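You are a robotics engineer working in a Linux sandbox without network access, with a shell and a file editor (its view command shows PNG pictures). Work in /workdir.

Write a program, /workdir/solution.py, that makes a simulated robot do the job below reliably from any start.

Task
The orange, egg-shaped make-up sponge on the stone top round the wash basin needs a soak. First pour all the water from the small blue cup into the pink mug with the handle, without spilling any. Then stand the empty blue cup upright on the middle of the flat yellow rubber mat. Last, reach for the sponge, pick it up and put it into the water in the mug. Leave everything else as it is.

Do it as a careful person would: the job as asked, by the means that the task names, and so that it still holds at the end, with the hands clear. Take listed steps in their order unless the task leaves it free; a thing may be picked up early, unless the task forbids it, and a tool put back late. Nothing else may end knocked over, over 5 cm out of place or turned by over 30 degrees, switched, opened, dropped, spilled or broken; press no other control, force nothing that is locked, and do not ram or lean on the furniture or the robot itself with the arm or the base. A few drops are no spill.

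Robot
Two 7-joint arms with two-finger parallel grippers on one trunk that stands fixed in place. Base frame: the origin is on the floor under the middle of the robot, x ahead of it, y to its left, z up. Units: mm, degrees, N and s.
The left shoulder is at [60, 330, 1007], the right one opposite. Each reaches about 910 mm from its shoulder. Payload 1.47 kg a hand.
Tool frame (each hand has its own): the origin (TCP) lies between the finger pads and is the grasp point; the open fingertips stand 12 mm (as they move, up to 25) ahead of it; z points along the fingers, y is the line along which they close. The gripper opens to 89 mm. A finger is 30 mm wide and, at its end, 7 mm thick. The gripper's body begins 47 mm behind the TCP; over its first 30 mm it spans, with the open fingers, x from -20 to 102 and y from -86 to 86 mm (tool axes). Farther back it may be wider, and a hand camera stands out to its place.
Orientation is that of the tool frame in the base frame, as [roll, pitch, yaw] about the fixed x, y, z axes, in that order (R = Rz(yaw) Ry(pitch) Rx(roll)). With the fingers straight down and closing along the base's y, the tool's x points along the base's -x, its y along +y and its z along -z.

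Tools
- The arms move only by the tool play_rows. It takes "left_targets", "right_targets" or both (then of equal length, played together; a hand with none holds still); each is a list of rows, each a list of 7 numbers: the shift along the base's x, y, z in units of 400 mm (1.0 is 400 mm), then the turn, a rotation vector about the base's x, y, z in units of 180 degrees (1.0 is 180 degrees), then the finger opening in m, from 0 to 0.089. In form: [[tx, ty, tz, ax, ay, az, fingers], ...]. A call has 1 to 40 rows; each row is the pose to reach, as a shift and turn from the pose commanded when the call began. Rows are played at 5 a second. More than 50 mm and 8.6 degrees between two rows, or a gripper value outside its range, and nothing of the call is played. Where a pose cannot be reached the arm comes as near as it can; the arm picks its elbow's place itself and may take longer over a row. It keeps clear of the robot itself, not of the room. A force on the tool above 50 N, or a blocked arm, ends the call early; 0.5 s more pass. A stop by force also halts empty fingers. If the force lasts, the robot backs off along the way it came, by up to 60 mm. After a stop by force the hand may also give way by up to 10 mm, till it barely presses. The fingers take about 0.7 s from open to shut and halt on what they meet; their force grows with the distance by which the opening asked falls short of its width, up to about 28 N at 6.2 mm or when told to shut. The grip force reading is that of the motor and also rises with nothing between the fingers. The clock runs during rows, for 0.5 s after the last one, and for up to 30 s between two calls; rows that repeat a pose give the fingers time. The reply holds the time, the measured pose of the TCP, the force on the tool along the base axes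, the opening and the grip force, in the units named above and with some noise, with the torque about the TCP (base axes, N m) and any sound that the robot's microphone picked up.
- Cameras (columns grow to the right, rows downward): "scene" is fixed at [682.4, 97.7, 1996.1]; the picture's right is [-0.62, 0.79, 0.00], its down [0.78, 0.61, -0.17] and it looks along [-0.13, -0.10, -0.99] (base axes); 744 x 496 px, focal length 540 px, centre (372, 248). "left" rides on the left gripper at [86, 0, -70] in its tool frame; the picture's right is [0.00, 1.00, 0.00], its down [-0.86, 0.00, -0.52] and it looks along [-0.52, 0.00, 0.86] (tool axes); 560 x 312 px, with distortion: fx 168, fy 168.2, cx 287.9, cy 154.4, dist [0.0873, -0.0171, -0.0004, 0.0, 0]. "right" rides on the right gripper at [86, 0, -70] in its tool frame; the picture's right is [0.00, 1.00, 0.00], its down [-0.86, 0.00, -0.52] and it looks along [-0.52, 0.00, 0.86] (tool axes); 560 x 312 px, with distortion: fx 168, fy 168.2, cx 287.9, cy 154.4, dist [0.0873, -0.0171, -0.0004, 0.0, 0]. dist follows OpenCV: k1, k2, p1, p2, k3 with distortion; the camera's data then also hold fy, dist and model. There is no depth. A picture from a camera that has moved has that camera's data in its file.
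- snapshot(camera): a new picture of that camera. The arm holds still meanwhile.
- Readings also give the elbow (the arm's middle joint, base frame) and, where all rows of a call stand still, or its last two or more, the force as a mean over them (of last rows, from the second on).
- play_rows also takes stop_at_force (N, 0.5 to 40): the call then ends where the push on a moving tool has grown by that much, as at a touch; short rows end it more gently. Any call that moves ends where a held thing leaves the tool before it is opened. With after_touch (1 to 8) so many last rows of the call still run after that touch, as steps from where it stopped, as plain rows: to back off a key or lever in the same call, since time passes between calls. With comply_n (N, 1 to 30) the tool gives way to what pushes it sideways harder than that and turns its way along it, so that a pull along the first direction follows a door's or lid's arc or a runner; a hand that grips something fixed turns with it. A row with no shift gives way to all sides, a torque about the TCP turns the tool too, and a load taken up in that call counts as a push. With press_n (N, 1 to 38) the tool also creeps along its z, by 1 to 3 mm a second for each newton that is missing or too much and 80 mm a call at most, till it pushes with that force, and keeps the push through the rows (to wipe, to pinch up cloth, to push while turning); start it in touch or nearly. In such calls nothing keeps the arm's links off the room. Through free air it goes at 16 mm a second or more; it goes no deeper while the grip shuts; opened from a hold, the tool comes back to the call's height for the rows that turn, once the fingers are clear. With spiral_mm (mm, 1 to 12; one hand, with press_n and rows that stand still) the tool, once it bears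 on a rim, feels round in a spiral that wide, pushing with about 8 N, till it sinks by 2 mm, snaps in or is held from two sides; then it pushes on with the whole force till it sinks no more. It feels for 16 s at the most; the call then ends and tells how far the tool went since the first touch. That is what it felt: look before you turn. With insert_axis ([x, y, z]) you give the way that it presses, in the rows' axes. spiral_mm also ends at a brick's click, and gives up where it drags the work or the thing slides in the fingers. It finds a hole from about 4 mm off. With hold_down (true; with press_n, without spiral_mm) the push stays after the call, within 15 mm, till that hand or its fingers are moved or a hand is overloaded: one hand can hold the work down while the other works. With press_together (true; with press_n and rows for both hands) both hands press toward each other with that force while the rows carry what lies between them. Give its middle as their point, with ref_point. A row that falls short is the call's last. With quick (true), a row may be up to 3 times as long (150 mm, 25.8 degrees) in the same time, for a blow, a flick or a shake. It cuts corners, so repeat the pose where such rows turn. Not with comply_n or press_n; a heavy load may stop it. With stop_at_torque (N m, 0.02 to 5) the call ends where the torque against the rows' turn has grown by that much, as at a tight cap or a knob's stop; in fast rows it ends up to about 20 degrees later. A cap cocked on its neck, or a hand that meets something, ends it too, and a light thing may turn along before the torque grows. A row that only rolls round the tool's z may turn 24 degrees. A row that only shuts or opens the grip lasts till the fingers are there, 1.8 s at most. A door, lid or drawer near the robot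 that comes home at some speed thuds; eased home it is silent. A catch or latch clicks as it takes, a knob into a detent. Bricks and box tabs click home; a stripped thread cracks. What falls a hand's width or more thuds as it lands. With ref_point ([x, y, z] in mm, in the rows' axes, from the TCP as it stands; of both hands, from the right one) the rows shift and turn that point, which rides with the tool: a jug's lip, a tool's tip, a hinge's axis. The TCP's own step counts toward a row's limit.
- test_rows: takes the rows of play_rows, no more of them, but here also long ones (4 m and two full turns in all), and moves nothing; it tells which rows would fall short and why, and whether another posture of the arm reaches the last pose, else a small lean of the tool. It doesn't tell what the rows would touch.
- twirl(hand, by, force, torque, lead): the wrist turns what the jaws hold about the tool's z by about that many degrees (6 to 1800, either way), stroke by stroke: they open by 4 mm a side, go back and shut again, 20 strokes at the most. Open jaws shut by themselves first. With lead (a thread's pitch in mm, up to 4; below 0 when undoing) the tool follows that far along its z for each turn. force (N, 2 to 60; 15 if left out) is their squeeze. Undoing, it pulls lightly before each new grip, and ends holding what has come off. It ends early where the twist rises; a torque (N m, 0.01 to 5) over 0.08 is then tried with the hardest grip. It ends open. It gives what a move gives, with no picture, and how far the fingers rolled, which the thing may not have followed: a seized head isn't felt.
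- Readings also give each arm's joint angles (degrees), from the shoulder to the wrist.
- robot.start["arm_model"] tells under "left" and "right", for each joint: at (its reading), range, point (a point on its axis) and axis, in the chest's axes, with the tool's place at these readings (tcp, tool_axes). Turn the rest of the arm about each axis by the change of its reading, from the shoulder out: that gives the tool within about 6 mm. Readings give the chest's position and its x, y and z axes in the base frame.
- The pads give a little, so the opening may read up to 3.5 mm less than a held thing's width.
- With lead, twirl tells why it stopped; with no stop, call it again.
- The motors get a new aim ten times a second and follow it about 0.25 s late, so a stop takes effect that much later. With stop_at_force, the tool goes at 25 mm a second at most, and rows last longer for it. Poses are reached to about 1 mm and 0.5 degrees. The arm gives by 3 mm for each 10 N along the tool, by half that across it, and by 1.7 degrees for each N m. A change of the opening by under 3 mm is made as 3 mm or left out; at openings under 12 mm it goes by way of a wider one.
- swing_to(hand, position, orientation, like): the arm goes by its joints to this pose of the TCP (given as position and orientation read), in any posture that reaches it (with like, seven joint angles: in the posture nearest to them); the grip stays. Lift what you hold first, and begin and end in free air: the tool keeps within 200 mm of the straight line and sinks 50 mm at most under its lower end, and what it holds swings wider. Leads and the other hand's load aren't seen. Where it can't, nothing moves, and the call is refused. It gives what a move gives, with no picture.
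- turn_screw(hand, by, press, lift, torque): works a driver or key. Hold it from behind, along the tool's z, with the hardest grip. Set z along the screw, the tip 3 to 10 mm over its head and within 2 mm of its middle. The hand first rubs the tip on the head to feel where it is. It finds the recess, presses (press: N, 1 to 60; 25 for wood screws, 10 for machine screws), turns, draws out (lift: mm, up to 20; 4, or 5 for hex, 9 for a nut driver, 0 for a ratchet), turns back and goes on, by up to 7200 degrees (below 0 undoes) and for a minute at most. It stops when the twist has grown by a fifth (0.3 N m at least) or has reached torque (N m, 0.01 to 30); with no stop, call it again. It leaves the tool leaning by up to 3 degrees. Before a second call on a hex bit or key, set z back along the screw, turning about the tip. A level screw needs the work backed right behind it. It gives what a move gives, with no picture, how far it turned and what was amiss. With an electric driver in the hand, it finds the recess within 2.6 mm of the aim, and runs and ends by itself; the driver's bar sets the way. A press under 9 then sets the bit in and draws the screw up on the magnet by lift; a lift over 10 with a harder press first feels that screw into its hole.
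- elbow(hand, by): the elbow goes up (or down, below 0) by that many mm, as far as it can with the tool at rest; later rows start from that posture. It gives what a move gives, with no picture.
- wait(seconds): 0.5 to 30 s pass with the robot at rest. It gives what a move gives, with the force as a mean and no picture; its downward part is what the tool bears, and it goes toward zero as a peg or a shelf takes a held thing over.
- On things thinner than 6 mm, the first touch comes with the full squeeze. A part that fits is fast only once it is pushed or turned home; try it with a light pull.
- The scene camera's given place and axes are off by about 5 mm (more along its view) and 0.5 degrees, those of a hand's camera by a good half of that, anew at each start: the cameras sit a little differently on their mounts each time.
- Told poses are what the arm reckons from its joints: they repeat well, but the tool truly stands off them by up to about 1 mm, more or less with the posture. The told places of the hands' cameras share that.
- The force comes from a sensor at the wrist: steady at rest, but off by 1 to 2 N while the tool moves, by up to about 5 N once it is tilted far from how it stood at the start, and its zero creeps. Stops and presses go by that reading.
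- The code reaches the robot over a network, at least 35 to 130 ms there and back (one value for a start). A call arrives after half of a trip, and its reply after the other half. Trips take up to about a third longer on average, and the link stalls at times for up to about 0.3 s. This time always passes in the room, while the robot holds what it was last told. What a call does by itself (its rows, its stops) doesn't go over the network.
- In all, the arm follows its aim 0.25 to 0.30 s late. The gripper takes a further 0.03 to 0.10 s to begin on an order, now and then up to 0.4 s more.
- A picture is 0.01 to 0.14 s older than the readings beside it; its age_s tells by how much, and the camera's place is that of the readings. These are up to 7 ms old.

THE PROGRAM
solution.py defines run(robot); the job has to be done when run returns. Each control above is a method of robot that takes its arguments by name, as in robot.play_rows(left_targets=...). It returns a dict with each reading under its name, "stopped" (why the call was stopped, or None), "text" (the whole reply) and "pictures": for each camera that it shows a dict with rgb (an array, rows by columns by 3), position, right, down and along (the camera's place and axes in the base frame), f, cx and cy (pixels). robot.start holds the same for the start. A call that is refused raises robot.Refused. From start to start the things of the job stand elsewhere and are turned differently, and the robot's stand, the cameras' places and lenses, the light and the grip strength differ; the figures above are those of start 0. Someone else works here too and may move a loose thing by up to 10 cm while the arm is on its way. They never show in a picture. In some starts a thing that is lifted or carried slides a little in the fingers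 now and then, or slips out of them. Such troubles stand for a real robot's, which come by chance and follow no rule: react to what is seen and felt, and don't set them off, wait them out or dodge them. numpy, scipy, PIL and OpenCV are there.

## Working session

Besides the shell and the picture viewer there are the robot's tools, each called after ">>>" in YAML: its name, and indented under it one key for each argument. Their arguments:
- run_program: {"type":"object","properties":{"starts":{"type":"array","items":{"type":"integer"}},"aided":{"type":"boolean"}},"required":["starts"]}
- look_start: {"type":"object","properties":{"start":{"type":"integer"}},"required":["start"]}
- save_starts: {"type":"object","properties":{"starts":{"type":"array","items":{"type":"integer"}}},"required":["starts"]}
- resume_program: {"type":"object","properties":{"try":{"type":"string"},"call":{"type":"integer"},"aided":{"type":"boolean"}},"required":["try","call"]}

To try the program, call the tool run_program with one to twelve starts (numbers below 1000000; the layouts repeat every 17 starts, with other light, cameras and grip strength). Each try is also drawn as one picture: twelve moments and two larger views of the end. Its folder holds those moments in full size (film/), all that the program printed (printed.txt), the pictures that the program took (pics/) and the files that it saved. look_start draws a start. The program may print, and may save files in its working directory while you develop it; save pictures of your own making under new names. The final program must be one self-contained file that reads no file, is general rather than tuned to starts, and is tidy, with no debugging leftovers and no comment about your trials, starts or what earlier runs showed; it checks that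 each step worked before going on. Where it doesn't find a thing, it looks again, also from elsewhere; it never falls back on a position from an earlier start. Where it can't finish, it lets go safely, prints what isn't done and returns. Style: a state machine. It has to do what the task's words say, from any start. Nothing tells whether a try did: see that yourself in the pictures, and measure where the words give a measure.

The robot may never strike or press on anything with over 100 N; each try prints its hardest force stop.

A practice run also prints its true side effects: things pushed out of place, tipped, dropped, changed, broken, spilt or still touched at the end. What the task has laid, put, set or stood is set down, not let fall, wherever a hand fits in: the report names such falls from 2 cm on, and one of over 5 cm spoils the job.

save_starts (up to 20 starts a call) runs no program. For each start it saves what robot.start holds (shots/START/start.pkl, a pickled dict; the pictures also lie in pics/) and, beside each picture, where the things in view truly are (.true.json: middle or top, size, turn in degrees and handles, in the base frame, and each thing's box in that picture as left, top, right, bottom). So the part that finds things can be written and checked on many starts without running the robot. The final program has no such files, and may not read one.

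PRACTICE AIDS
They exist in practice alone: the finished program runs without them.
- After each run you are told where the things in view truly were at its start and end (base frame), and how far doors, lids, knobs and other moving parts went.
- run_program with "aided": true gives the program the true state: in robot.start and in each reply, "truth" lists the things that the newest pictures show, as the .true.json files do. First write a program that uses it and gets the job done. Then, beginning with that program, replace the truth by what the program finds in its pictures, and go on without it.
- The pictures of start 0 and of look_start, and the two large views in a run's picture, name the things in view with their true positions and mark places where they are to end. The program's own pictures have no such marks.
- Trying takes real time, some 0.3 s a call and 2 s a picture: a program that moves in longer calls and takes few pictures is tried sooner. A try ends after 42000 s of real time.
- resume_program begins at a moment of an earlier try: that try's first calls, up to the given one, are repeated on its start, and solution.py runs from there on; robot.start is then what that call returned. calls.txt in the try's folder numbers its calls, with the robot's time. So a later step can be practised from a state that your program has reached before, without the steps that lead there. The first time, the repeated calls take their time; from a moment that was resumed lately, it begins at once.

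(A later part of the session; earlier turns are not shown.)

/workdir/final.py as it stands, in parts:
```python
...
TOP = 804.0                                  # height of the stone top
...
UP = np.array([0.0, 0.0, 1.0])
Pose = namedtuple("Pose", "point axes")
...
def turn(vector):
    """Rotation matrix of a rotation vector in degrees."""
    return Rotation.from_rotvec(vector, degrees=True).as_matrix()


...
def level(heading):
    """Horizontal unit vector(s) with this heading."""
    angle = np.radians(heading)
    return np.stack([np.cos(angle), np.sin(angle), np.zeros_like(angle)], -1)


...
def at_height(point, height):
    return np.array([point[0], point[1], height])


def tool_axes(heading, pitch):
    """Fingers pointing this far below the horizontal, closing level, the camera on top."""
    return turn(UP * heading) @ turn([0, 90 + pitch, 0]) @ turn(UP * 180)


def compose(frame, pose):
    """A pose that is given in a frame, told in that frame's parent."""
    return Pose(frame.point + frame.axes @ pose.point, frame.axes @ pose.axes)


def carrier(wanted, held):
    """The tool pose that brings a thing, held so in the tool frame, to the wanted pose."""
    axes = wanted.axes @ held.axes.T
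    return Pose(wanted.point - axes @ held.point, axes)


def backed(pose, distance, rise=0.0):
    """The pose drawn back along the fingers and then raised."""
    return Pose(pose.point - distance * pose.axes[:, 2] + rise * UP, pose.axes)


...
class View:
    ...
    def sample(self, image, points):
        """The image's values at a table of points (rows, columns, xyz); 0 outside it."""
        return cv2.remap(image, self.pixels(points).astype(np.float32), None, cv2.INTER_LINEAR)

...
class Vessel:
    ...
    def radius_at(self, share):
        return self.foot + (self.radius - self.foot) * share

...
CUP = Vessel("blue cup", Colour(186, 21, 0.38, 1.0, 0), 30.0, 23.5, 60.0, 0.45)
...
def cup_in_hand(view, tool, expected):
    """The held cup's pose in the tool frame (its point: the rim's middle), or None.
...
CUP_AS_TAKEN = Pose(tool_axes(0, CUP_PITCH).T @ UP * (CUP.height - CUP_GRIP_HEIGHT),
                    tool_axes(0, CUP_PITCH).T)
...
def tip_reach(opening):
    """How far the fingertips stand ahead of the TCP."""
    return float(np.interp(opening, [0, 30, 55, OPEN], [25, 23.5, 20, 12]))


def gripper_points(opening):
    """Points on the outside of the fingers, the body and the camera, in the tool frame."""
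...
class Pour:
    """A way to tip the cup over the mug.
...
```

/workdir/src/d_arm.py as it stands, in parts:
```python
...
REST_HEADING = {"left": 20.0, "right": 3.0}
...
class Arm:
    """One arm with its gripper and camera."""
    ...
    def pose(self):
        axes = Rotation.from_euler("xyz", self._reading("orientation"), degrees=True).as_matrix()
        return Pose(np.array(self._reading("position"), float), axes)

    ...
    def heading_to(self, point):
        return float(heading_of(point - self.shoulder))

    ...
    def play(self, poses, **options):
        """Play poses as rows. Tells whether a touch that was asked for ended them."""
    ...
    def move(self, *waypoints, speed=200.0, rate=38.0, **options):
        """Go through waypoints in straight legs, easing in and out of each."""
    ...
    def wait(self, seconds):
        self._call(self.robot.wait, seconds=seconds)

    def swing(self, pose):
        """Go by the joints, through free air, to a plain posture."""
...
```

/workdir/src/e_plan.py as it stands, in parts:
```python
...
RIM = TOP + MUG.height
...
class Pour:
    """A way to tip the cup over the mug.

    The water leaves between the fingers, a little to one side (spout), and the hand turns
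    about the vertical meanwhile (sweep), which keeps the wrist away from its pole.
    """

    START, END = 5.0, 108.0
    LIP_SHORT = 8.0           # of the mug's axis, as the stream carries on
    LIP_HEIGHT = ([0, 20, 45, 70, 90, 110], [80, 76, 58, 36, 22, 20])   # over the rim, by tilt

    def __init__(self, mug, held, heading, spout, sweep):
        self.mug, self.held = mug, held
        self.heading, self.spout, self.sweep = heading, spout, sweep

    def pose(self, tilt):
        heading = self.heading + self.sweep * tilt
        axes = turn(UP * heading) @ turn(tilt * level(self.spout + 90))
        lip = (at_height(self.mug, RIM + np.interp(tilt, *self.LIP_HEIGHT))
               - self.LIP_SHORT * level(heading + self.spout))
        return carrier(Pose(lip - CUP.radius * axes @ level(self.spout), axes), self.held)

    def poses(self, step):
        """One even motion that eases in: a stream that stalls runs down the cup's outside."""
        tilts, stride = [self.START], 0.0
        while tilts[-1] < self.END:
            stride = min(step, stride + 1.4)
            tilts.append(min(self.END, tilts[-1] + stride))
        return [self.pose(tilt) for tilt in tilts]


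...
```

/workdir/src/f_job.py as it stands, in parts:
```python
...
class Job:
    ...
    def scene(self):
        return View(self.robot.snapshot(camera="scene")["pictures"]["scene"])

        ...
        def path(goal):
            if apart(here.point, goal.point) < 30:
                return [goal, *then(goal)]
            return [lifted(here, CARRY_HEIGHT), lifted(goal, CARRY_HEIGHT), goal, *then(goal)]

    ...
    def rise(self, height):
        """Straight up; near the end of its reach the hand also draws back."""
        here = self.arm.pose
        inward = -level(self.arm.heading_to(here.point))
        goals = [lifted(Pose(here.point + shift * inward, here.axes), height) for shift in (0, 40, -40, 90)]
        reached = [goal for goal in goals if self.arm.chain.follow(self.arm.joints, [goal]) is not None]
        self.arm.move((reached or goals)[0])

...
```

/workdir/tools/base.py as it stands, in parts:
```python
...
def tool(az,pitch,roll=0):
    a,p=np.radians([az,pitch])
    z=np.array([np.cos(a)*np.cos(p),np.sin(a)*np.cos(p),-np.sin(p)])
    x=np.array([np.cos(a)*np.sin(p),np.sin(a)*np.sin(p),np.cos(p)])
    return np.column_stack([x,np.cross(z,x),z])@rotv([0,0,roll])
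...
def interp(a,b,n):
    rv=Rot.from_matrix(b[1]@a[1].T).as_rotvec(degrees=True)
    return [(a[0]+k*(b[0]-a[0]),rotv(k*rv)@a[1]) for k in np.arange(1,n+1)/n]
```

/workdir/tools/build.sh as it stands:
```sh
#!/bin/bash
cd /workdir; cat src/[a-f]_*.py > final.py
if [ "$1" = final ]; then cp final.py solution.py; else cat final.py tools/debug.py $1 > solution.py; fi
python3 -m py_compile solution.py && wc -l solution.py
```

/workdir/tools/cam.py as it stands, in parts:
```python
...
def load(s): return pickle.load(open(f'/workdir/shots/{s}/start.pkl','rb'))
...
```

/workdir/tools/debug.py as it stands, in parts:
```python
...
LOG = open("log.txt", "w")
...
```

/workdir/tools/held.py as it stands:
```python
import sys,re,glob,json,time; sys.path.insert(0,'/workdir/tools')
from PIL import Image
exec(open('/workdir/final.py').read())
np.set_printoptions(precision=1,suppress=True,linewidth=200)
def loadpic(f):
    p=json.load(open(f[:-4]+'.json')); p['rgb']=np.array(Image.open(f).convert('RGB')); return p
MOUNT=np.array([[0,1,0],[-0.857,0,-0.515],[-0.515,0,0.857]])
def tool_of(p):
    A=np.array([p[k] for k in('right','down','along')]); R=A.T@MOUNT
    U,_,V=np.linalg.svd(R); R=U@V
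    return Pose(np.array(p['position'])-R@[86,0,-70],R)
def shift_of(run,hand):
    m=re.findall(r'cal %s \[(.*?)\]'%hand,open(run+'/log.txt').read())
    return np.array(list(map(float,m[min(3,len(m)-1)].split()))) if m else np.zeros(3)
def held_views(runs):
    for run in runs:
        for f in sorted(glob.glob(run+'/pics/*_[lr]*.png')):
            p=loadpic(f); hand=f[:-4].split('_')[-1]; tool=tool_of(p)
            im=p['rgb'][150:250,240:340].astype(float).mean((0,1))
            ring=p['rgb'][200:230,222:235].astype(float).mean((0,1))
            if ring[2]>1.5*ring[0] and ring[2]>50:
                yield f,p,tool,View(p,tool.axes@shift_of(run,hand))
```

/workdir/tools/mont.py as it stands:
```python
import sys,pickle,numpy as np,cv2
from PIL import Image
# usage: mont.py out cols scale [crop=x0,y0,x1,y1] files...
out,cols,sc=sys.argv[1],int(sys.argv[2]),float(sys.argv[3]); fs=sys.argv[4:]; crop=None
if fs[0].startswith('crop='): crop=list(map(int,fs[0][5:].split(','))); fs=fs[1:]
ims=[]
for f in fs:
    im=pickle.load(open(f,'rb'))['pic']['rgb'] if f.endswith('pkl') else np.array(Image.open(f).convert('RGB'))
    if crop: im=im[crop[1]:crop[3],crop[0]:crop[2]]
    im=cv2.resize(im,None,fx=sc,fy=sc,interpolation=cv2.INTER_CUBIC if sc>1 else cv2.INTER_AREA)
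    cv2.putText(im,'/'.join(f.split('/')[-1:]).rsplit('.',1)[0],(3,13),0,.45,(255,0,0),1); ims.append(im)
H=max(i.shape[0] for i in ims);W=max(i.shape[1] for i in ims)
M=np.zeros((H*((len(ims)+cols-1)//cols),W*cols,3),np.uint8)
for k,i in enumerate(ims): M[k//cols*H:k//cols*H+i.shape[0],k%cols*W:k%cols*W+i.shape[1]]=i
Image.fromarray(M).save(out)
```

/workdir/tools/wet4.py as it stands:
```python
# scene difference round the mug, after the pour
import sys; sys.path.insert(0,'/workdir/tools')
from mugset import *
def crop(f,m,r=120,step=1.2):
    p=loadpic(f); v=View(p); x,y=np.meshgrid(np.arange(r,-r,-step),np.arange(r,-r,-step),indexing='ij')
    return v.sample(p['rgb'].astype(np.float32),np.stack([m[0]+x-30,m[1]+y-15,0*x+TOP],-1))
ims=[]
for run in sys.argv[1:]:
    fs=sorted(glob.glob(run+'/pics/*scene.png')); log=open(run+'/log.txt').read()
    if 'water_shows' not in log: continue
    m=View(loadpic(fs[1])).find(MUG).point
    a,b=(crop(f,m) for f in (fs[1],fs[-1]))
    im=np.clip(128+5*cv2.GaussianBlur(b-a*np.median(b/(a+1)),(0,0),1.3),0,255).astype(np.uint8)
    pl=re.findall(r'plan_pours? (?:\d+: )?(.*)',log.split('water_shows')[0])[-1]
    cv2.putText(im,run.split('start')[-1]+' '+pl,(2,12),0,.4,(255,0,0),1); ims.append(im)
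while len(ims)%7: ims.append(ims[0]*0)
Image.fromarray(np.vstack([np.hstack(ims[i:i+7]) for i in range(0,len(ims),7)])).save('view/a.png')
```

View /workdir/view/a.png

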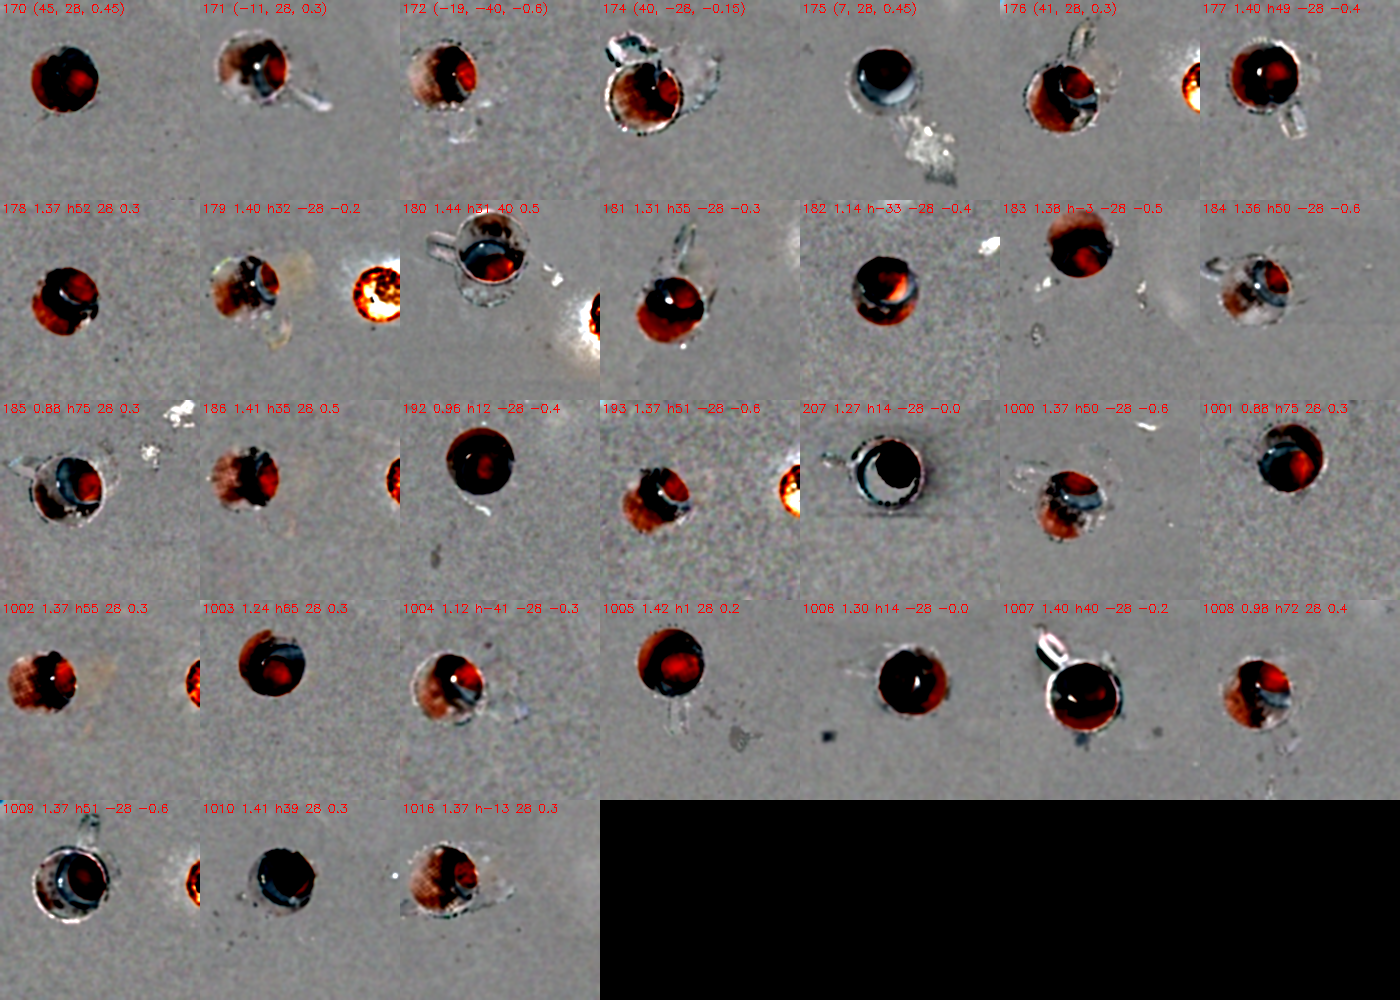

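```bash
cd /workdir; sed -n 18,32p runs/017_start1007/calls.txt | tr '\n' ';'; cat > exp.py <<'EOF'

def run(robot):
    L, R = Arm(robot, "left"), Arm(robot, "right")
    R.command = 50
    mug = np.array([545, 70.3, TOP])
    held = Pose(CUP_AS_TAKEN.point + CUP_AS_TAKEN.axes @ [1.4, -.5, -1.1], CUP_AS_TAKEN.axes)
    pour = Pour(mug, held, R.heading_to(mug), -28, -0.2)
    ax = tool_axes(-75, 12)
    eye = Pose(np.array([490, 215, 1000.]), ax)
    ang = Rotation.from_matrix(ax).as_euler("xyz", degrees=True)
    print(robot.swing_to(hand="left", position=eye.point.tolist(), orientation=ang.tolist())["stopped"])
    L.wait(.5)
    L.move(backed(L.pose, 0, -95))
    robot.snapshot(camera="left")
    t0 = 5
    for t1 in (50, 57, 64, 75, 90, 108):
        R.play([pour.pose(t) for t in np.linspace(t0, t1, int(np.ceil((t1 - t0) / 7)) + 1)[1:]])
        t0 = t1
        for k in range(3):
            robot.snapshot(camera="left")
EOF
tools/build.sh exp.py
```

```text
18 29.6 s play_rows;19 29.7 s test_rows;20 29.8 s snapshot;21 30.0 s snapshot;22 35.4 s play_rows;23 38.0 s wait;24 42.6 s play_rows;25 42.7 s snapshot;26 46.4 s play_rows;27 46.5 s snapshot;28 46.7 s snapshot;29 51.0 s play_rows;30 51.1 s snapshot;31 51.2 s snapshot;32 54.0 s play_rows;1155 solution.py
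```

>>> resume_program:
  try: "017_start1007"
  call: 21

```text
start 1007: the program ran to its end; ended at 44 s after 28 calls; force stops 0; side effects: dosing cup tipped; spilled 2 ml, and the words allow no drop; dosing cup is still touched; something was spilt; picture: runs/018_start1007/film.png
truly, at the start (base frame, mm): dosing cup middle [544.0, -209.0, 834.0], turned -27.0 degrees; pink tooth mug middle [558.0, 84.0, 862.0], turned 45.0 degrees; silicone soap mat middle [625.0, -373.0, 806.0], turned 92.0 degrees; make-up sponge middle [847.0, 273.0, 821.0]
truly, at the end (base frame, mm): dosing cup middle [519.0, 75.0, 977.0], turned -157.0 degrees; pink tooth mug middle [558.0, 84.0, 862.0], turned 45.0 degrees; silicone soap mat middle [625.0, -373.0, 806.0], turned 92.0 degrees; make-up sponge middle [847.0, 273.0, 821.0]
truly, parts that move: switch box cover turns from 0 (shut) to 120 (open) degrees: -0 at the start, -0 to -0 on the way, -0 at the end; vanity right door turns from 0 (shut) to 84 (open) degrees: 0 at the start, 0 to 0 on the way, 0 at the end
None
```

```bash
cd /workdir; ls runs/018_start1007/pics | grep png | tr '\n' ' '; F=$(ls runs/018_start1007/pics/*_left.png | tail -18); python3 tools/mont.py view/a.png 6 1.15 crop=200,0,400,230 $F
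```

```text
026_right.png 031_left.png 033_left.png 034_left.png 035_left.png 038_left.png 039_left.png 040_left.png 042_left.png 043_left.png 044_left.png 046_left.png 047_left.png 048_left.png 050_left.png 051_left.png 052_left.png 055_left.png 056_left.png 057_left.png 
```

View /workdir/view/a.png

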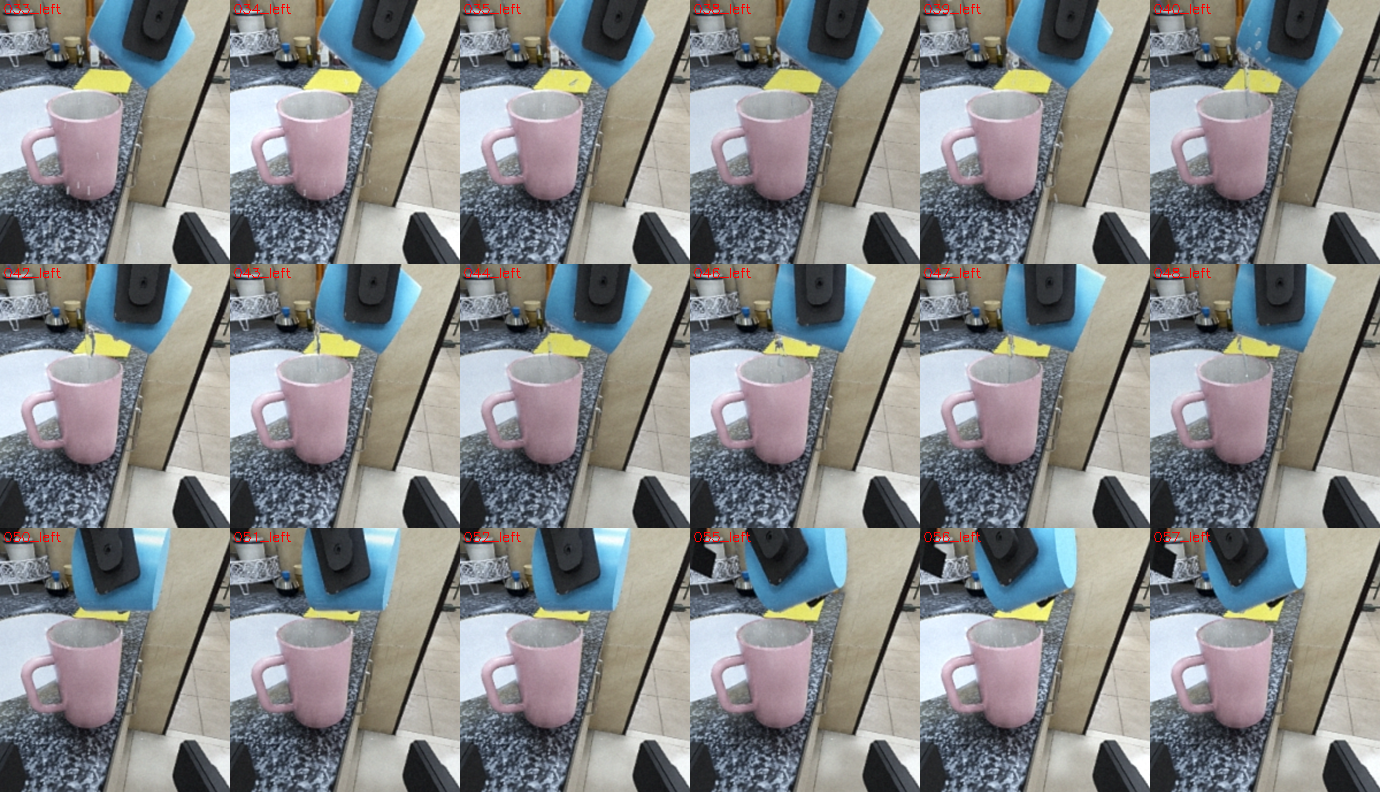

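```bash
cd /workdir; P=runs/018_start1007/pics; python3 tools/mont.py view/a.png 3 3 crop=220,0,380,190 $P/0{33,34,35,39,40,42}_left.png
```

```text
(no output)
```

View /workdir/view/a.png

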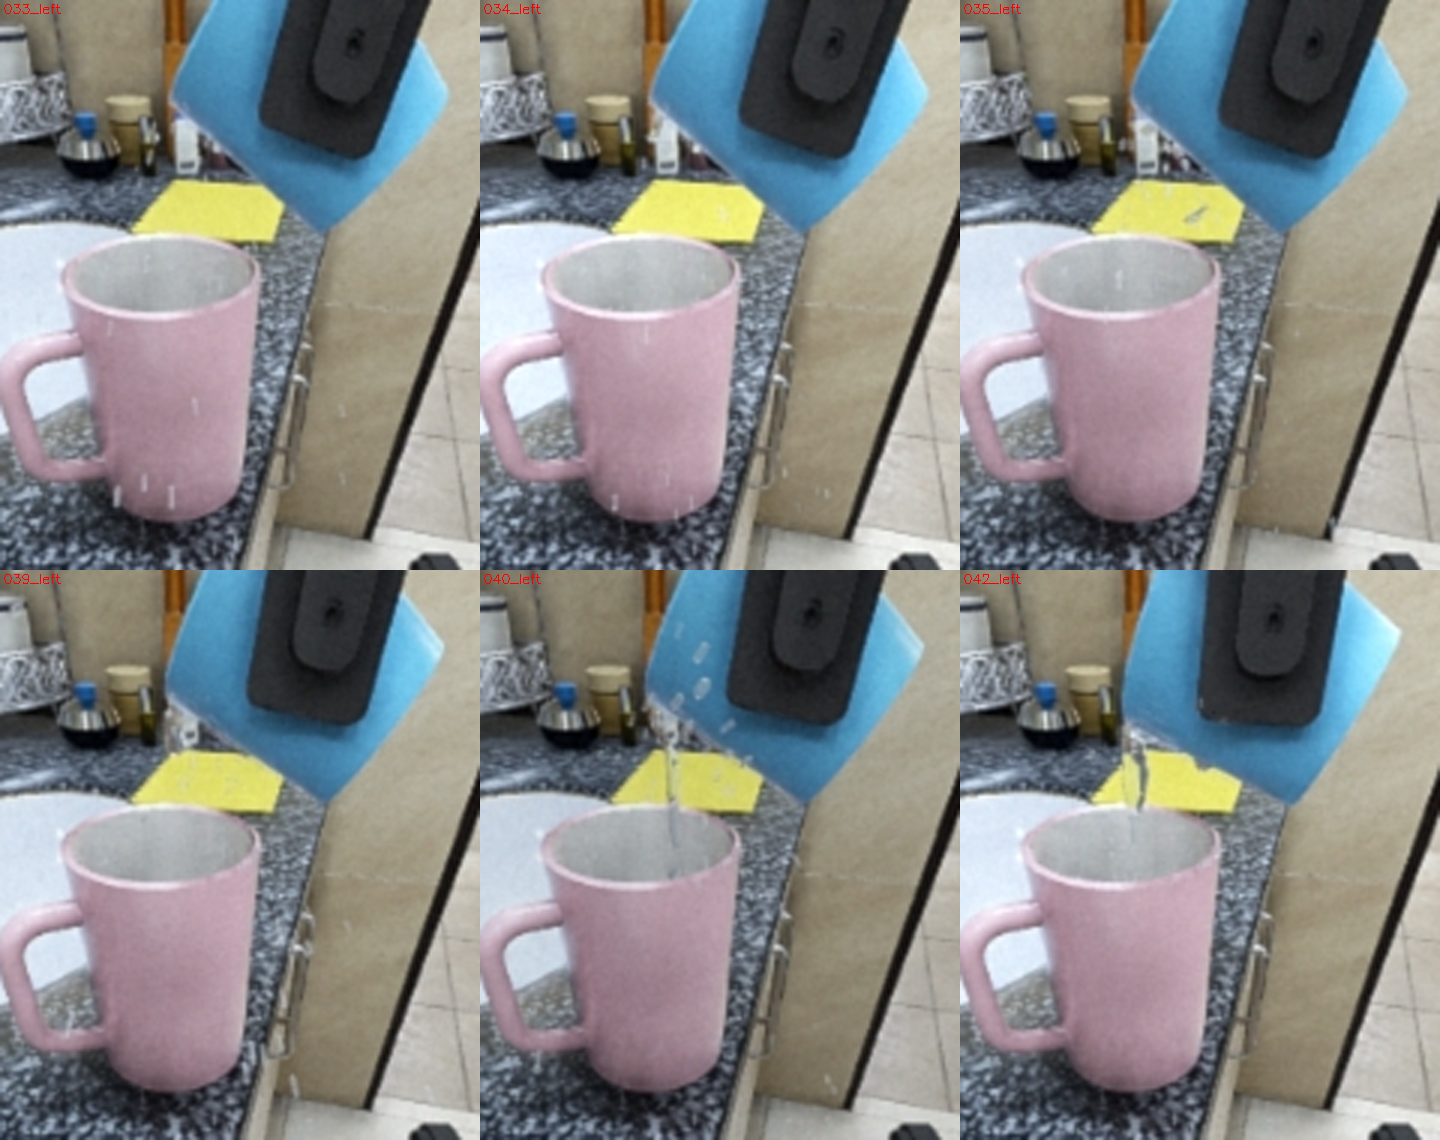

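```bash
cd /workdir; tools/build.sh; cat > /tmp/t10.py <<'EOF'
import sys; sys.path.insert(0,'/workdir/tools')
from held import *
def water_level(view,rim):
    hs=np.arange(6,52,1.)[:,None,None]
    wall=level(np.linspace(-60,60,25))*(CUP.radius_at(hs/CUP.height)-1.5)+UP*(hs-CUP.height)
    s=np.median(view.sample(view.saturation,rim.point+wall@rim.axes.T),1)
    return hs.ravel()[np.argmax(s[4:]-s[:-4])+2]
o=[]
for run in sorted(glob.glob('runs/01[3-7]*')):
    it=held_views([run])
    try: next(it); f,p,tool,v=next(it)
    except StopIteration: continue
    h=cup_in_hand(v,tool,CUP_AS_TAKEN); s=int(run.split('start')[-1])
    if h: o.append('%d(L%d):%.0f'%(s,s%17,water_level(v,compose(tool,h))))
print(*o)
# least lip height for a clearance of 0 over the mug's rim plane, within the mug's outer radius + 6
shape=[]
for op in (56,):
    half,tip=op/2,tip_reach(op)
    for z,w,r in ((tip,15,half+7),(tip-20,15,half+13),(tip-46,10,half+17)):
        shape+=[(w*x,r*y,z) for x in np.linspace(-1,1,5) for y in (-1,1)]+[(w*x,half*y,z) for x in np.linspace(-1,1,5) for y in (-1,1)]
shape=np.vstack([shape,gripper_points(56)[27:]])
hs=np.linspace(0,60,13)[:,None,None]; cup=(level(np.arange(0,360,10.))*CUP.radius_at(hs/60)+UP*(hs-60)).reshape(-1,3)
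for spout in (28,40):
  for dz in (0,8):
    held=Pose(CUP_AS_TAKEN.point+CUP_AS_TAKEN.axes@[0,0,dz],CUP_AS_TAKEN.axes); row=[]
    for t in (5,20,30,40,50,60,70,80,90,100,108):
        ax=turn(t*level(spout+90)); rim=Pose(-30*ax@level(spout),ax); tool=carrier(rim,held)
        row.append('%3.0f/%3.0f'%(-(rim.point+cup@ax.T)[:,2].min(),-(tool.point+shape@tool.axes.T)[:,2].min()))
    print(spout,dz,*row)
EOF
python3 /tmp/t10.py
```

```text
1135 solution.py
170(L0):28 171(L1):26 172(L2):24 174(L4):29 175(L5):30 176(L6):25 177(L7):27 178(L8):31 179(L9):25 180(L10):28 181(L11):27 190(L3):30 182(L12):23 183(L13):28 184(L14):27 185(L15):25 186(L16):25 192(L5):26 193(L6):30 207(L3):26 1000(L14):30 1001(L15):25 1002(L16):30 1003(L0):27 1004(L1):31 1005(L2):31 1006(L3):28 1007(L4):29 1008(L5):27 1009(L6):29 1010(L7):25 1016(L13):24
28 0  59/ 50  54/ 47  49/ 42  42/ 37  34/ 30  24/ 23  14/ 15   4/ 12  -0/  8  -0/  4  -0/  0
28 8  59/ 58  54/ 54  49/ 49  42/ 43  34/ 35  24/ 27  14/ 18   4/ 13  -0/  8  -0/  2  -0/ -2
40 0  59/ 51  54/ 48  49/ 45  42/ 40  34/ 34  24/ 27  14/ 19   4/ 15  -0/ 11  -0/  7  -0/  3
40 8  59/ 59  54/ 56  49/ 52  42/ 46  34/ 39  24/ 31  14/ 21   4/ 16  -0/ 11  -0/  5  -0/  1
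```

```bash
cd /workdir; grep -n "random\|getcwd\|environ\|seed" runs/010_start0/solution.py | head -5; cat runs/010_start{0,17,34}/printed.txt | cut -c1-150 | head -6; python3 -c "
import pickle; s=pickle.load(open('shots/0/start.pkl','rb')); print(list(s.keys()))"
```

```text
91:    seed=int(abs(robot.start['pictures']['scene']['position']).sum()*10)
93:    LAM,RATE=VAR[seed%len(VAR)]; BACK=8; HH=[80,76,58,36,22,20]; P=25
LAM 28 RATE 24 cond 1.51 0 0.45 extra 0.6
LAM 28 RATE 38 cond 1.51 0 0.45 extra 0.8
LAM 28 RATE 24 cond 1.45 -10 0.6 extra 0.6
['stopped', 'text', 'time', 'left_position', 'left_orientation', 'left_force', 'left_torque', 'left_opening', 'left_grasp_force', 'left_joint angles', 'left_elbow', 'right_position', 'right_orientation', 'right_force', 'right_torque', 'right_opening', 'right_grasp_force', 'right_joint angles', 'right_elbow', 'chest position', 'chest axes', 'pictures', 'arm_model']
```

```bash
cd /workdir; python3 - <<'EOF'
s=open('src/e_plan.py').read()
i=s.index('    START, END = 5.0'); j=s.index('    def poses(self, step)')
s=s[:i]+'''    START, END = 5.0, 108.0
    BEYOND = ([55, 75], [10, 3])      # by tilt: how far the lip stands past the mug's axis
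    GAP = ([10, 40], [20, 9])         # by tilt: how high the cup and the fingers pass over the rim

    def __init__(self, mug, held, heading, spout, sweep):
        self.mug, self.held = mug, held
        self.heading, self.spout, self.sweep = heading, spout, sweep

    def pose(self, tilt):
        heading = self.heading + self.sweep * tilt
        axes = turn(UP * heading) @ turn(tilt * level(self.spout + 90))
        outward = axes @ level(self.spout)
        lip = self.mug + np.interp(tilt, *self.BEYOND) * level(heading + self.spout)
        tool = carrier(Pose(lip - CUP.radius * outward, axes), self.held)
        heel = lip - (CUP.radius - CUP.foot) * outward - CUP.height * axes[:, 2]
        gripper = tool.point + gripper_points(2 * CUP.radius) @ tool.axes.T
        lowest = min(lip[2], heel[2], gripper[:18, 2].min())
        return backed(tool, 0, RIM + np.interp(tilt, *self.GAP) - lowest)

'''+s[j:]
open('src/e_plan.py','w').write(s)
EOF
cat > tools/mkexp.py <<'EOF'
# usage: mkexp.py start:A,B,gap,step ...   (starts that were run before)
import sys,glob,json
D={}
for a in sys.argv[1:]:
    s,p=a.split(':'); f=sorted(glob.glob('/workdir/runs/*_start%s/pics/000_scene.json'%s))[0]
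    D[round(sum(json.load(open(f))['position']),1)]=tuple(map(float,p.split(',')))
open('/workdir/exp.py','w').write('''
VAR = %r
class Exp(Job):
    def stand_cup(self):
        arm = self.arm; h = REST_HEADING[arm.hand]
        self.rise(1020)
        arm.swing(Pose(at_height(arm.shoulder + 430 * level(h), 1100), tool_axes(h, 40)))
        self.scene()
    def finish(self): pass
def run(robot):
    global POUR_STEP
    k = sum(robot.start["pictures"]["scene"]["position"])
    A, B, gap, POUR_STEP = VAR[min(VAR, key=lambda v: abs(v - k))]
    Pour.BEYOND = ([55, 75], [A, B]); Pour.GAP = ([10, 40], [20, gap])
    LOG.write("EXP %%g,%%g,%%g,%%g\\n" %% (A, B, gap, POUR_STEP))
    Exp(robot).run()
'''%D)
EOF
python3 - <<'EOF'
s=open('/workdir/tools/wet4.py').read()
s=s.replace("    cv2.putText(im,run","    e=re.findall(r'EXP (.*)',log)\n    if e: cv2.putText(im,e[0],(2,195),0,.5,(255,255,0),1)\n    cv2.putText(im,run")
open('/workdir/tools/wet4.py','w').write(s)
EOF
python3 tools/mkexp.py 175:0,0,9,5 178:8,8,9,5 190:16,16,9,5 193:24,24,9,5 1000:0,0,9,5 1002:8,8,9,5 1004:16,16,9,5 1005:8,8,9,5 1007:8,8,9,5 1009:16,16,9,5; tools/build.sh exp.py
```

```text
1155 solution.py
```

>>> run_program:
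  starts: [175,178,190,193,1000,1002,1004,1005,1007,1009]

```text
start 175: the program ran to its end; ended at 51 s after 30 calls; force stops 0; side effects: dosing cup is still touched; picture: runs/019_start175/film.png
truly, at the start (base frame, mm): dosing cup middle [551.0, -85.0, 834.0], turned 135.0 degrees; pink tooth mug middle [632.0, 190.0, 862.0], turned -164.0 degrees; silicone soap mat middle [594.0, -302.0, 806.0], turned -2.0 degrees; make-up sponge middle [795.0, 294.0, 821.0]
truly, at the end (base frame, mm): dosing cup middle [619.0, 205.0, 1029.0], turned 118.0 degrees; pink tooth mug middle [632.0, 190.0, 862.0], turned -164.0 degrees; silicone soap mat middle [594.0, -302.0, 806.0], turned -2.0 degrees; make-up sponge middle [795.0, 294.0, 821.0]
truly, parts that move: switch box cover turns from 0 (shut) to 120 (open) degrees: -0 at the start, -0 to -0 on the way, -0 at the end; vanity left door turns from 0 (shut) to 100 (open) degrees: 0 at the start, 0 to 0 on the way, 0 at the end; basin tap lever turns from 0 (shut) to 25 (open) degrees: -0 at the start, -0 to -0 on the way, -0 at the end
stand_cup: the right arm has no posture for its aim
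stand_cup: the right arm has no posture for its aim
stand_cup: the right arm has no posture for its aim
stand_cup: the right arm has no posture for its aim
stand_cup: the right arm has no posture for its aim

start 178: the program ran to its end; ended at 53 s after 31 calls; force stops 0; side effects: dosing cup is still touched; picture: runs/019_start178/film.png
truly, at the start (base frame, mm): dosing cup middle [567.0, -61.0, 834.0], turned -76.0 degrees; pink tooth mug middle [581.0, 154.0, 862.0], turned -163.0 degrees; silicone soap mat middle [586.0, -302.0, 806.0], turned -82.0 degrees; make-up sponge middle [686.0, 400.0, 821.0]
truly, at the end (base frame, mm): dosing cup middle [607.0, 135.0, 1001.0], turned -45.0 degrees; pink tooth mug middle [581.0, 154.0, 862.0], turned -163.0 degrees; silicone soap mat middle [586.0, -302.0, 806.0], turned -82.0 degrees; make-up sponge middle [686.0, 400.0, 821.0]; basin tap lever middle [989.0, -33.0, 900.0], turned to -0.0 degrees (shut 0.0, open 25.0)
truly, parts that move: switch box cover turns from 0 (shut) to 120 (open) degrees: -0 at the start, -0 to -0 on the way, -0 at the end; vanity left door turns from 0 (shut) to 100 (open) degrees: 0 at the start, 0 to 0 on the way, 0 at the end; basin tap lever turns from 0 (shut) to 25 (open) degrees: -0 at the start, -0 to -0 on the way, -0 at the end
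stand_cup: the right arm has no posture for its aim
stand_cup: the right arm has no posture for its aim
stand_cup: the right arm has no posture for its aim
stand_cup: the right arm has no posture for its aim
stand_cup: the right arm has no posture for its aim

start 190: the program ran to its end; ended at 52 s after 30 calls; force stops 0; side effects: dosing cup is still touched; picture: runs/019_start190/film.png
truly, at the start (base frame, mm): dosing cup middle [727.0, -378.0, 834.0], turned 81.0 degrees; pink tooth mug middle [551.0, -92.0, 862.0], turned 76.0 degrees; silicone soap mat middle [590.0, -400.0, 806.0], turned -90.0 degrees; make-up sponge middle [780.0, 348.0, 821.0]
truly, at the end (base frame, mm): dosing cup middle [532.0, -108.0, 1019.0], turned 98.0 degrees; pink tooth mug middle [551.0, -92.0, 862.0], turned 76.0 degrees; silicone soap mat middle [590.0, -400.0, 806.0], turned -90.0 degrees; make-up sponge middle [780.0, 348.0, 821.0]
truly, parts that move: basin tap lever turns from 0 (shut) to 25 (open) degrees: -0 at the start, -0 to -0 on the way, -0 at the end
stand_cup: the right arm has no posture for its aim
stand_cup: the right arm has no posture for its aim
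stand_cup: the right arm has no posture for its aim
stand_cup: the right arm has no posture for its aim
stand_cup: the right arm has no posture for its aim

start 193: the program ran to its end; ended at 47 s after 30 calls; force stops 0; side effects: spilled 2 ml, and the words allow no drop; dosing cup is still touched; something was spilt; picture: runs/019_start193/film.png
truly, at the start (base frame, mm): dosing cup middle [557.0, -45.0, 834.0], turned 116.0 degrees; pink tooth mug middle [578.0, 104.0, 862.0], turned -11.0 degrees; silicone soap mat middle [573.0, -308.0, 806.0], turned -119.0 degrees; make-up sponge middle [669.0, 223.0, 821.0]
truly, at the end (base frame, mm): dosing cup middle [552.0, 106.0, 1019.0], turned 135.0 degrees; pink tooth mug middle [578.0, 104.0, 862.0], turned -11.0 degrees; silicone soap mat middle [573.0, -308.0, 806.0], turned -119.0 degrees; make-up sponge middle [669.0, 223.0, 821.0]
truly, parts that move: switch box cover turns from 0 (shut) to 120 (open) degrees: -0 at the start, -0 to -0 on the way, -0 at the end; vanity left door turns from 0 (shut) to 100 (open) degrees: 0 at the start, 0 to 0 on the way, 0 at the end; basin tap lever turns from 0 (shut) to 25 (open) degrees: -0 at the start, -0 to -0 on the way, -0 at the end
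stand_cup: the right arm has no posture for its aim
stand_cup: the right arm has no posture for its aim
stand_cup: the right arm has no posture for its aim
stand_cup: the right arm has no posture for its aim
stand_cup: the right arm has no posture for its aim

start 1000: the program ran to its end; ended at 49 s after 30 calls; force stops 0; side effects: dosing cup is still touched; picture: runs/019_start1000/film.png
truly, at the start (base frame, mm): dosing cup middle [579.0, -199.0, 834.0], turned 140.0 degrees; pink tooth mug middle [562.0, 103.0, 862.0], turned 73.0 degrees; silicone soap mat middle [590.0, -350.0, 806.0], turned -90.0 degrees; make-up sponge middle [722.0, 326.0, 821.0]; face towel middle [675.0, -404.0, 1428.0], its own corners [[567.0, -492.0, 1338.0], [788.0, -330.0, 1352.0], [778.0, -326.0, 1303.0], [567.0, -485.0, 1317.0]], 9% lying open
truly, at the end (base frame, mm): dosing cup middle [527.0, 77.0, 1019.0], turned 162.0 degrees; pink tooth mug middle [562.0, 103.0, 862.0], turned 73.0 degrees; silicone soap mat middle [590.0, -350.0, 806.0], turned -90.0 degrees; make-up sponge middle [722.0, 326.0, 821.0]
truly, parts that move: switch box cover turns from 0 (shut) to 120 (open) degrees: -0 at the start, -0 to -0 on the way, -0 at the end; basin tap lever turns from 0 (shut) to 25 (open) degrees: -0 at the start, -0 to -0 on the way, -0 at the end
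stand_cup: the right arm has no posture for its aim
stand_cup: the right arm has no posture for its aim
stand_cup: the right arm has no posture for its aim
stand_cup: the right arm has no posture for its aim
stand_cup: the right arm has no posture for its aim

start 1002: the program ran to its end; ended at 51 s after 30 calls; force stops 0; side effects: dosing cup is still touched; picture: runs/019_start1002/film.png
truly, at the start (base frame, mm): dosing cup middle [572.0, 11.0, 834.0], turned 61.0 degrees; pink tooth mug middle [559.0, 175.0, 862.0], turned -166.0 degrees; silicone soap mat middle [590.0, -300.0, 806.0], turned -90.0 degrees; make-up sponge middle [702.0, 318.0, 821.0]; face towel middle [675.0, -354.0, 1428.0], its own corners [[567.0, -442.0, 1338.0], [788.0, -280.0, 1352.0], [778.0, -276.0, 1303.0], [567.0, -435.0, 1317.0]], 9% lying open
truly, at the end (base frame, mm): dosing cup middle [555.0, 179.0, 1022.0], turned 67.0 degrees; pink tooth mug middle [559.0, 175.0, 862.0], turned -166.0 degrees; silicone soap mat middle [590.0, -300.0, 806.0], turned -90.0 degrees; make-up sponge middle [702.0, 318.0, 821.0]
truly, parts that move: switch box cover turns from 0 (shut) to 120 (open) degrees: -0 at the start, -0 to -0 on the way, -0 at the end; vanity left door turns from 0 (shut) to 100 (open) degrees: 0 at the start, 0 to 0 on the way, 0 at the end; basin tap lever turns from 0 (shut) to 25 (open) degrees: -0 at the start, -0 to -0 on the way, -0 at the end
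stand_cup: the right arm has no posture for its aim
stand_cup: the right arm has no posture for its aim
stand_cup: the right arm has no posture for its aim
stand_cup: the right arm has no posture for its aim
stand_cup: the right arm has no posture for its aim

start 1004: the program ran to its end; ended at 57 s after 30 calls; force stops 0; side effects: dosing cup is still touched; picture: runs/019_start1004/film.png
truly, at the start (base frame, mm): dosing cup middle [566.0, -88.0, 834.0], turned -179.0 degrees; pink tooth mug middle [671.0, 195.0, 862.0], turned -124.0 degrees; silicone soap mat middle [590.0, -400.0, 806.0], turned -90.0 degrees; make-up sponge middle [860.0, 277.0, 821.0]
truly, at the end (base frame, mm): dosing cup middle [677.0, 228.0, 1019.0], turned 177.0 degrees; pink tooth mug middle [671.0, 195.0, 862.0], turned -124.0 degrees; silicone soap mat middle [590.0, -400.0, 806.0], turned -90.0 degrees; make-up sponge middle [860.0, 277.0, 821.0]; switch box cover middle [685.0, -554.0, 1219.0], turned to -0.0 degrees (shut 0.0, open 120.0); face mask sachet middle [572.0, -578.0, 878.0], turned 180.0 degrees; soap bar middle [1030.0, 280.0, 820.0], turned -90.0 degrees; face mask sachet middle [575.0, -587.0, 879.0], turned 180.0 degrees; soap dish middle [1030.0, 280.0, 821.0], turned -90.0 degrees; face towel middle [675.0, -454.0, 1428.0], its own corners [[567.0, -542.0, 1338.0], [788.0, -380.0, 1352.0], [778.0, -376.0, 1303.0], [567.0, -535.0, 1317.0]], 9% lying open
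truly, parts that move: switch box cover turns from 0 (shut) to 120 (open) degrees: -0 at the start, -0 to -0 on the way, -0 at the end; vanity left door turns from 0 (shut) to 100 (open) degrees: 0 at the start, 0 to 0 on the way, 0 at the end; basin tap lever turns from 0 (shut) to 25 (open) degrees: -0 at the start, -0 to -0 on the way, -0 at the end
stand_cup: the left arm has no posture for its aim
stand_cup: the left arm has no posture for its aim
stand_cup: the left arm has no posture for its aim
stand_cup: the left arm has no posture for its aim
stand_cup: the left arm has no posture for its aim

start 1005: the program ran to its end; ended at 53 s after 30 calls; force stops 0; side effects: dosing cup is still touched; picture: runs/019_start1005/film.png
truly, at the start (base frame, mm): dosing cup middle [565.0, -3.0, 834.0], turned -40.0 degrees; pink tooth mug middle [630.0, 340.0, 862.0], turned -180.0 degrees; silicone soap mat middle [590.0, -350.0, 806.0], turned -90.0 degrees; make-up sponge middle [780.0, 393.0, 821.0]
truly, at the end (base frame, mm): dosing cup middle [631.0, 324.0, 1020.0], turned -1.0 degrees; pink tooth mug middle [630.0, 340.0, 862.0], turned -180.0 degrees; silicone soap mat middle [590.0, -350.0, 806.0], turned -90.0 degrees; make-up sponge middle [780.0, 393.0, 821.0]; face mask sachet middle [572.0, -528.0, 878.0], turned 180.0 degrees; face mask sachet middle [575.0, -537.0, 879.0], turned 180.0 degrees; serum cap middle [665.0, -510.0, 937.0], turned -65.0 degrees; serum bottle middle [665.0, -510.0, 871.0], turned -65.0 degrees; hair oil cap middle [732.0, -523.0, 954.0], turned -80.0 degrees; soap bar middle [1030.0, 330.0, 820.0], turned -90.0 degrees; soap dish middle [1030.0, 330.0, 821.0], turned -90.0 degrees
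truly, parts that move: switch box cover turns from 0 (shut) to 120 (open) degrees: -0 at the start, -0 to -0 on the way, -0 at the end; vanity left door turns from 0 (shut) to 100 (open) degrees: 0 at the start, 0 to 0 on the way, 0 at the end; basin tap lever turns from 0 (shut) to 25 (open) degrees: -0 at the start, -0 to -0 on the way, -0 at the end
stand_cup: the left arm has no posture for its aim
stand_cup: the left arm has no posture for its aim
stand_cup: the left arm has no posture for its aim
stand_cup: the left arm has no posture for its aim
stand_cup: the left arm has no posture for its aim

start 1007: the program ran to its end; ended at 50 s after 30 calls; force stops 0; side effects: dosing cup is still touched; picture: runs/019_start1007/film.png
truly, at the start (base frame, mm): dosing cup middle [544.0, -209.0, 834.0], turned -27.0 degrees; pink tooth mug middle [558.0, 84.0, 862.0], turned 45.0 degrees; silicone soap mat middle [625.0, -373.0, 806.0], turned 92.0 degrees; make-up sponge middle [847.0, 273.0, 821.0]
truly, at the end (base frame, mm): dosing cup middle [536.0, 48.0, 1019.0], turned 1.0 degrees; pink tooth mug middle [558.0, 84.0, 862.0], turned 45.0 degrees; silicone soap mat middle [625.0, -373.0, 806.0], turned 92.0 degrees; make-up sponge middle [847.0, 273.0, 821.0]
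truly, parts that move: switch box cover turns from 0 (shut) to 120 (open) degrees: -0 at the start, -0 to -0 on the way, -0 at the end; vanity right door turns from 0 (shut) to 84 (open) degrees: 0 at the start, 0 to 0 on the way, 0 at the end
stand_cup: the right arm has no posture for its aim
stand_cup: the right arm has no posture for its aim
stand_cup: the right arm has no posture for its aim
stand_cup: the right arm has no posture for its aim
stand_cup: the right arm has no posture for its aim

start 1009: the program ran to its end; ended at 53 s after 36 calls; force stops 0; side effects: dosing cup is still touched; picture: runs/019_start1009/film.png
truly, at the start (base frame, mm): dosing cup middle [557.0, -45.0, 834.0], turned 116.0 degrees; pink tooth mug middle [578.0, 104.0, 862.0], turned -11.0 degrees; silicone soap mat middle [573.0, -308.0, 806.0], turned -119.0 degrees; make-up sponge middle [669.0, 223.0, 821.0]; face towel middle [675.0, -404.0, 1428.0], its own corners [[567.0, -492.0, 1338.0], [788.0, -330.0, 1352.0], [778.0, -326.0, 1303.0], [567.0, -485.0, 1317.0]], 9% lying open
truly, at the end (base frame, mm): dosing cup middle [545.0, 105.0, 1019.0], turned 134.0 degrees; pink tooth mug middle [578.0, 104.0, 862.0], turned -11.0 degrees; silicone soap mat middle [573.0, -308.0, 806.0], turned -119.0 degrees; make-up sponge middle [669.0, 223.0, 821.0]
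truly, parts that move: switch box cover turns from 0 (shut) to 120 (open) degrees: -0 at the start, -0 to -0 on the way, -0 at the end; vanity left door turns from 0 (shut) to 100 (open) degrees: 0 at the start, 0 to 0 on the way, 0 at the end; basin tap lever turns from 0 (shut) to 25 (open) degrees: -0 at the start, -0 to -0 on the way, -0 at the end
stand_cup: the right arm has no posture for its aim
stand_cup: the right arm has no posture for its aim
stand_cup: the right arm has no posture for its aim
stand_cup: the right arm has no posture for its aim
stand_cup: the right arm has no posture for its aim
```

```bash
cd /workdir; python3 tools/wet4.py runs/019_*
```

```text
(no output)
```

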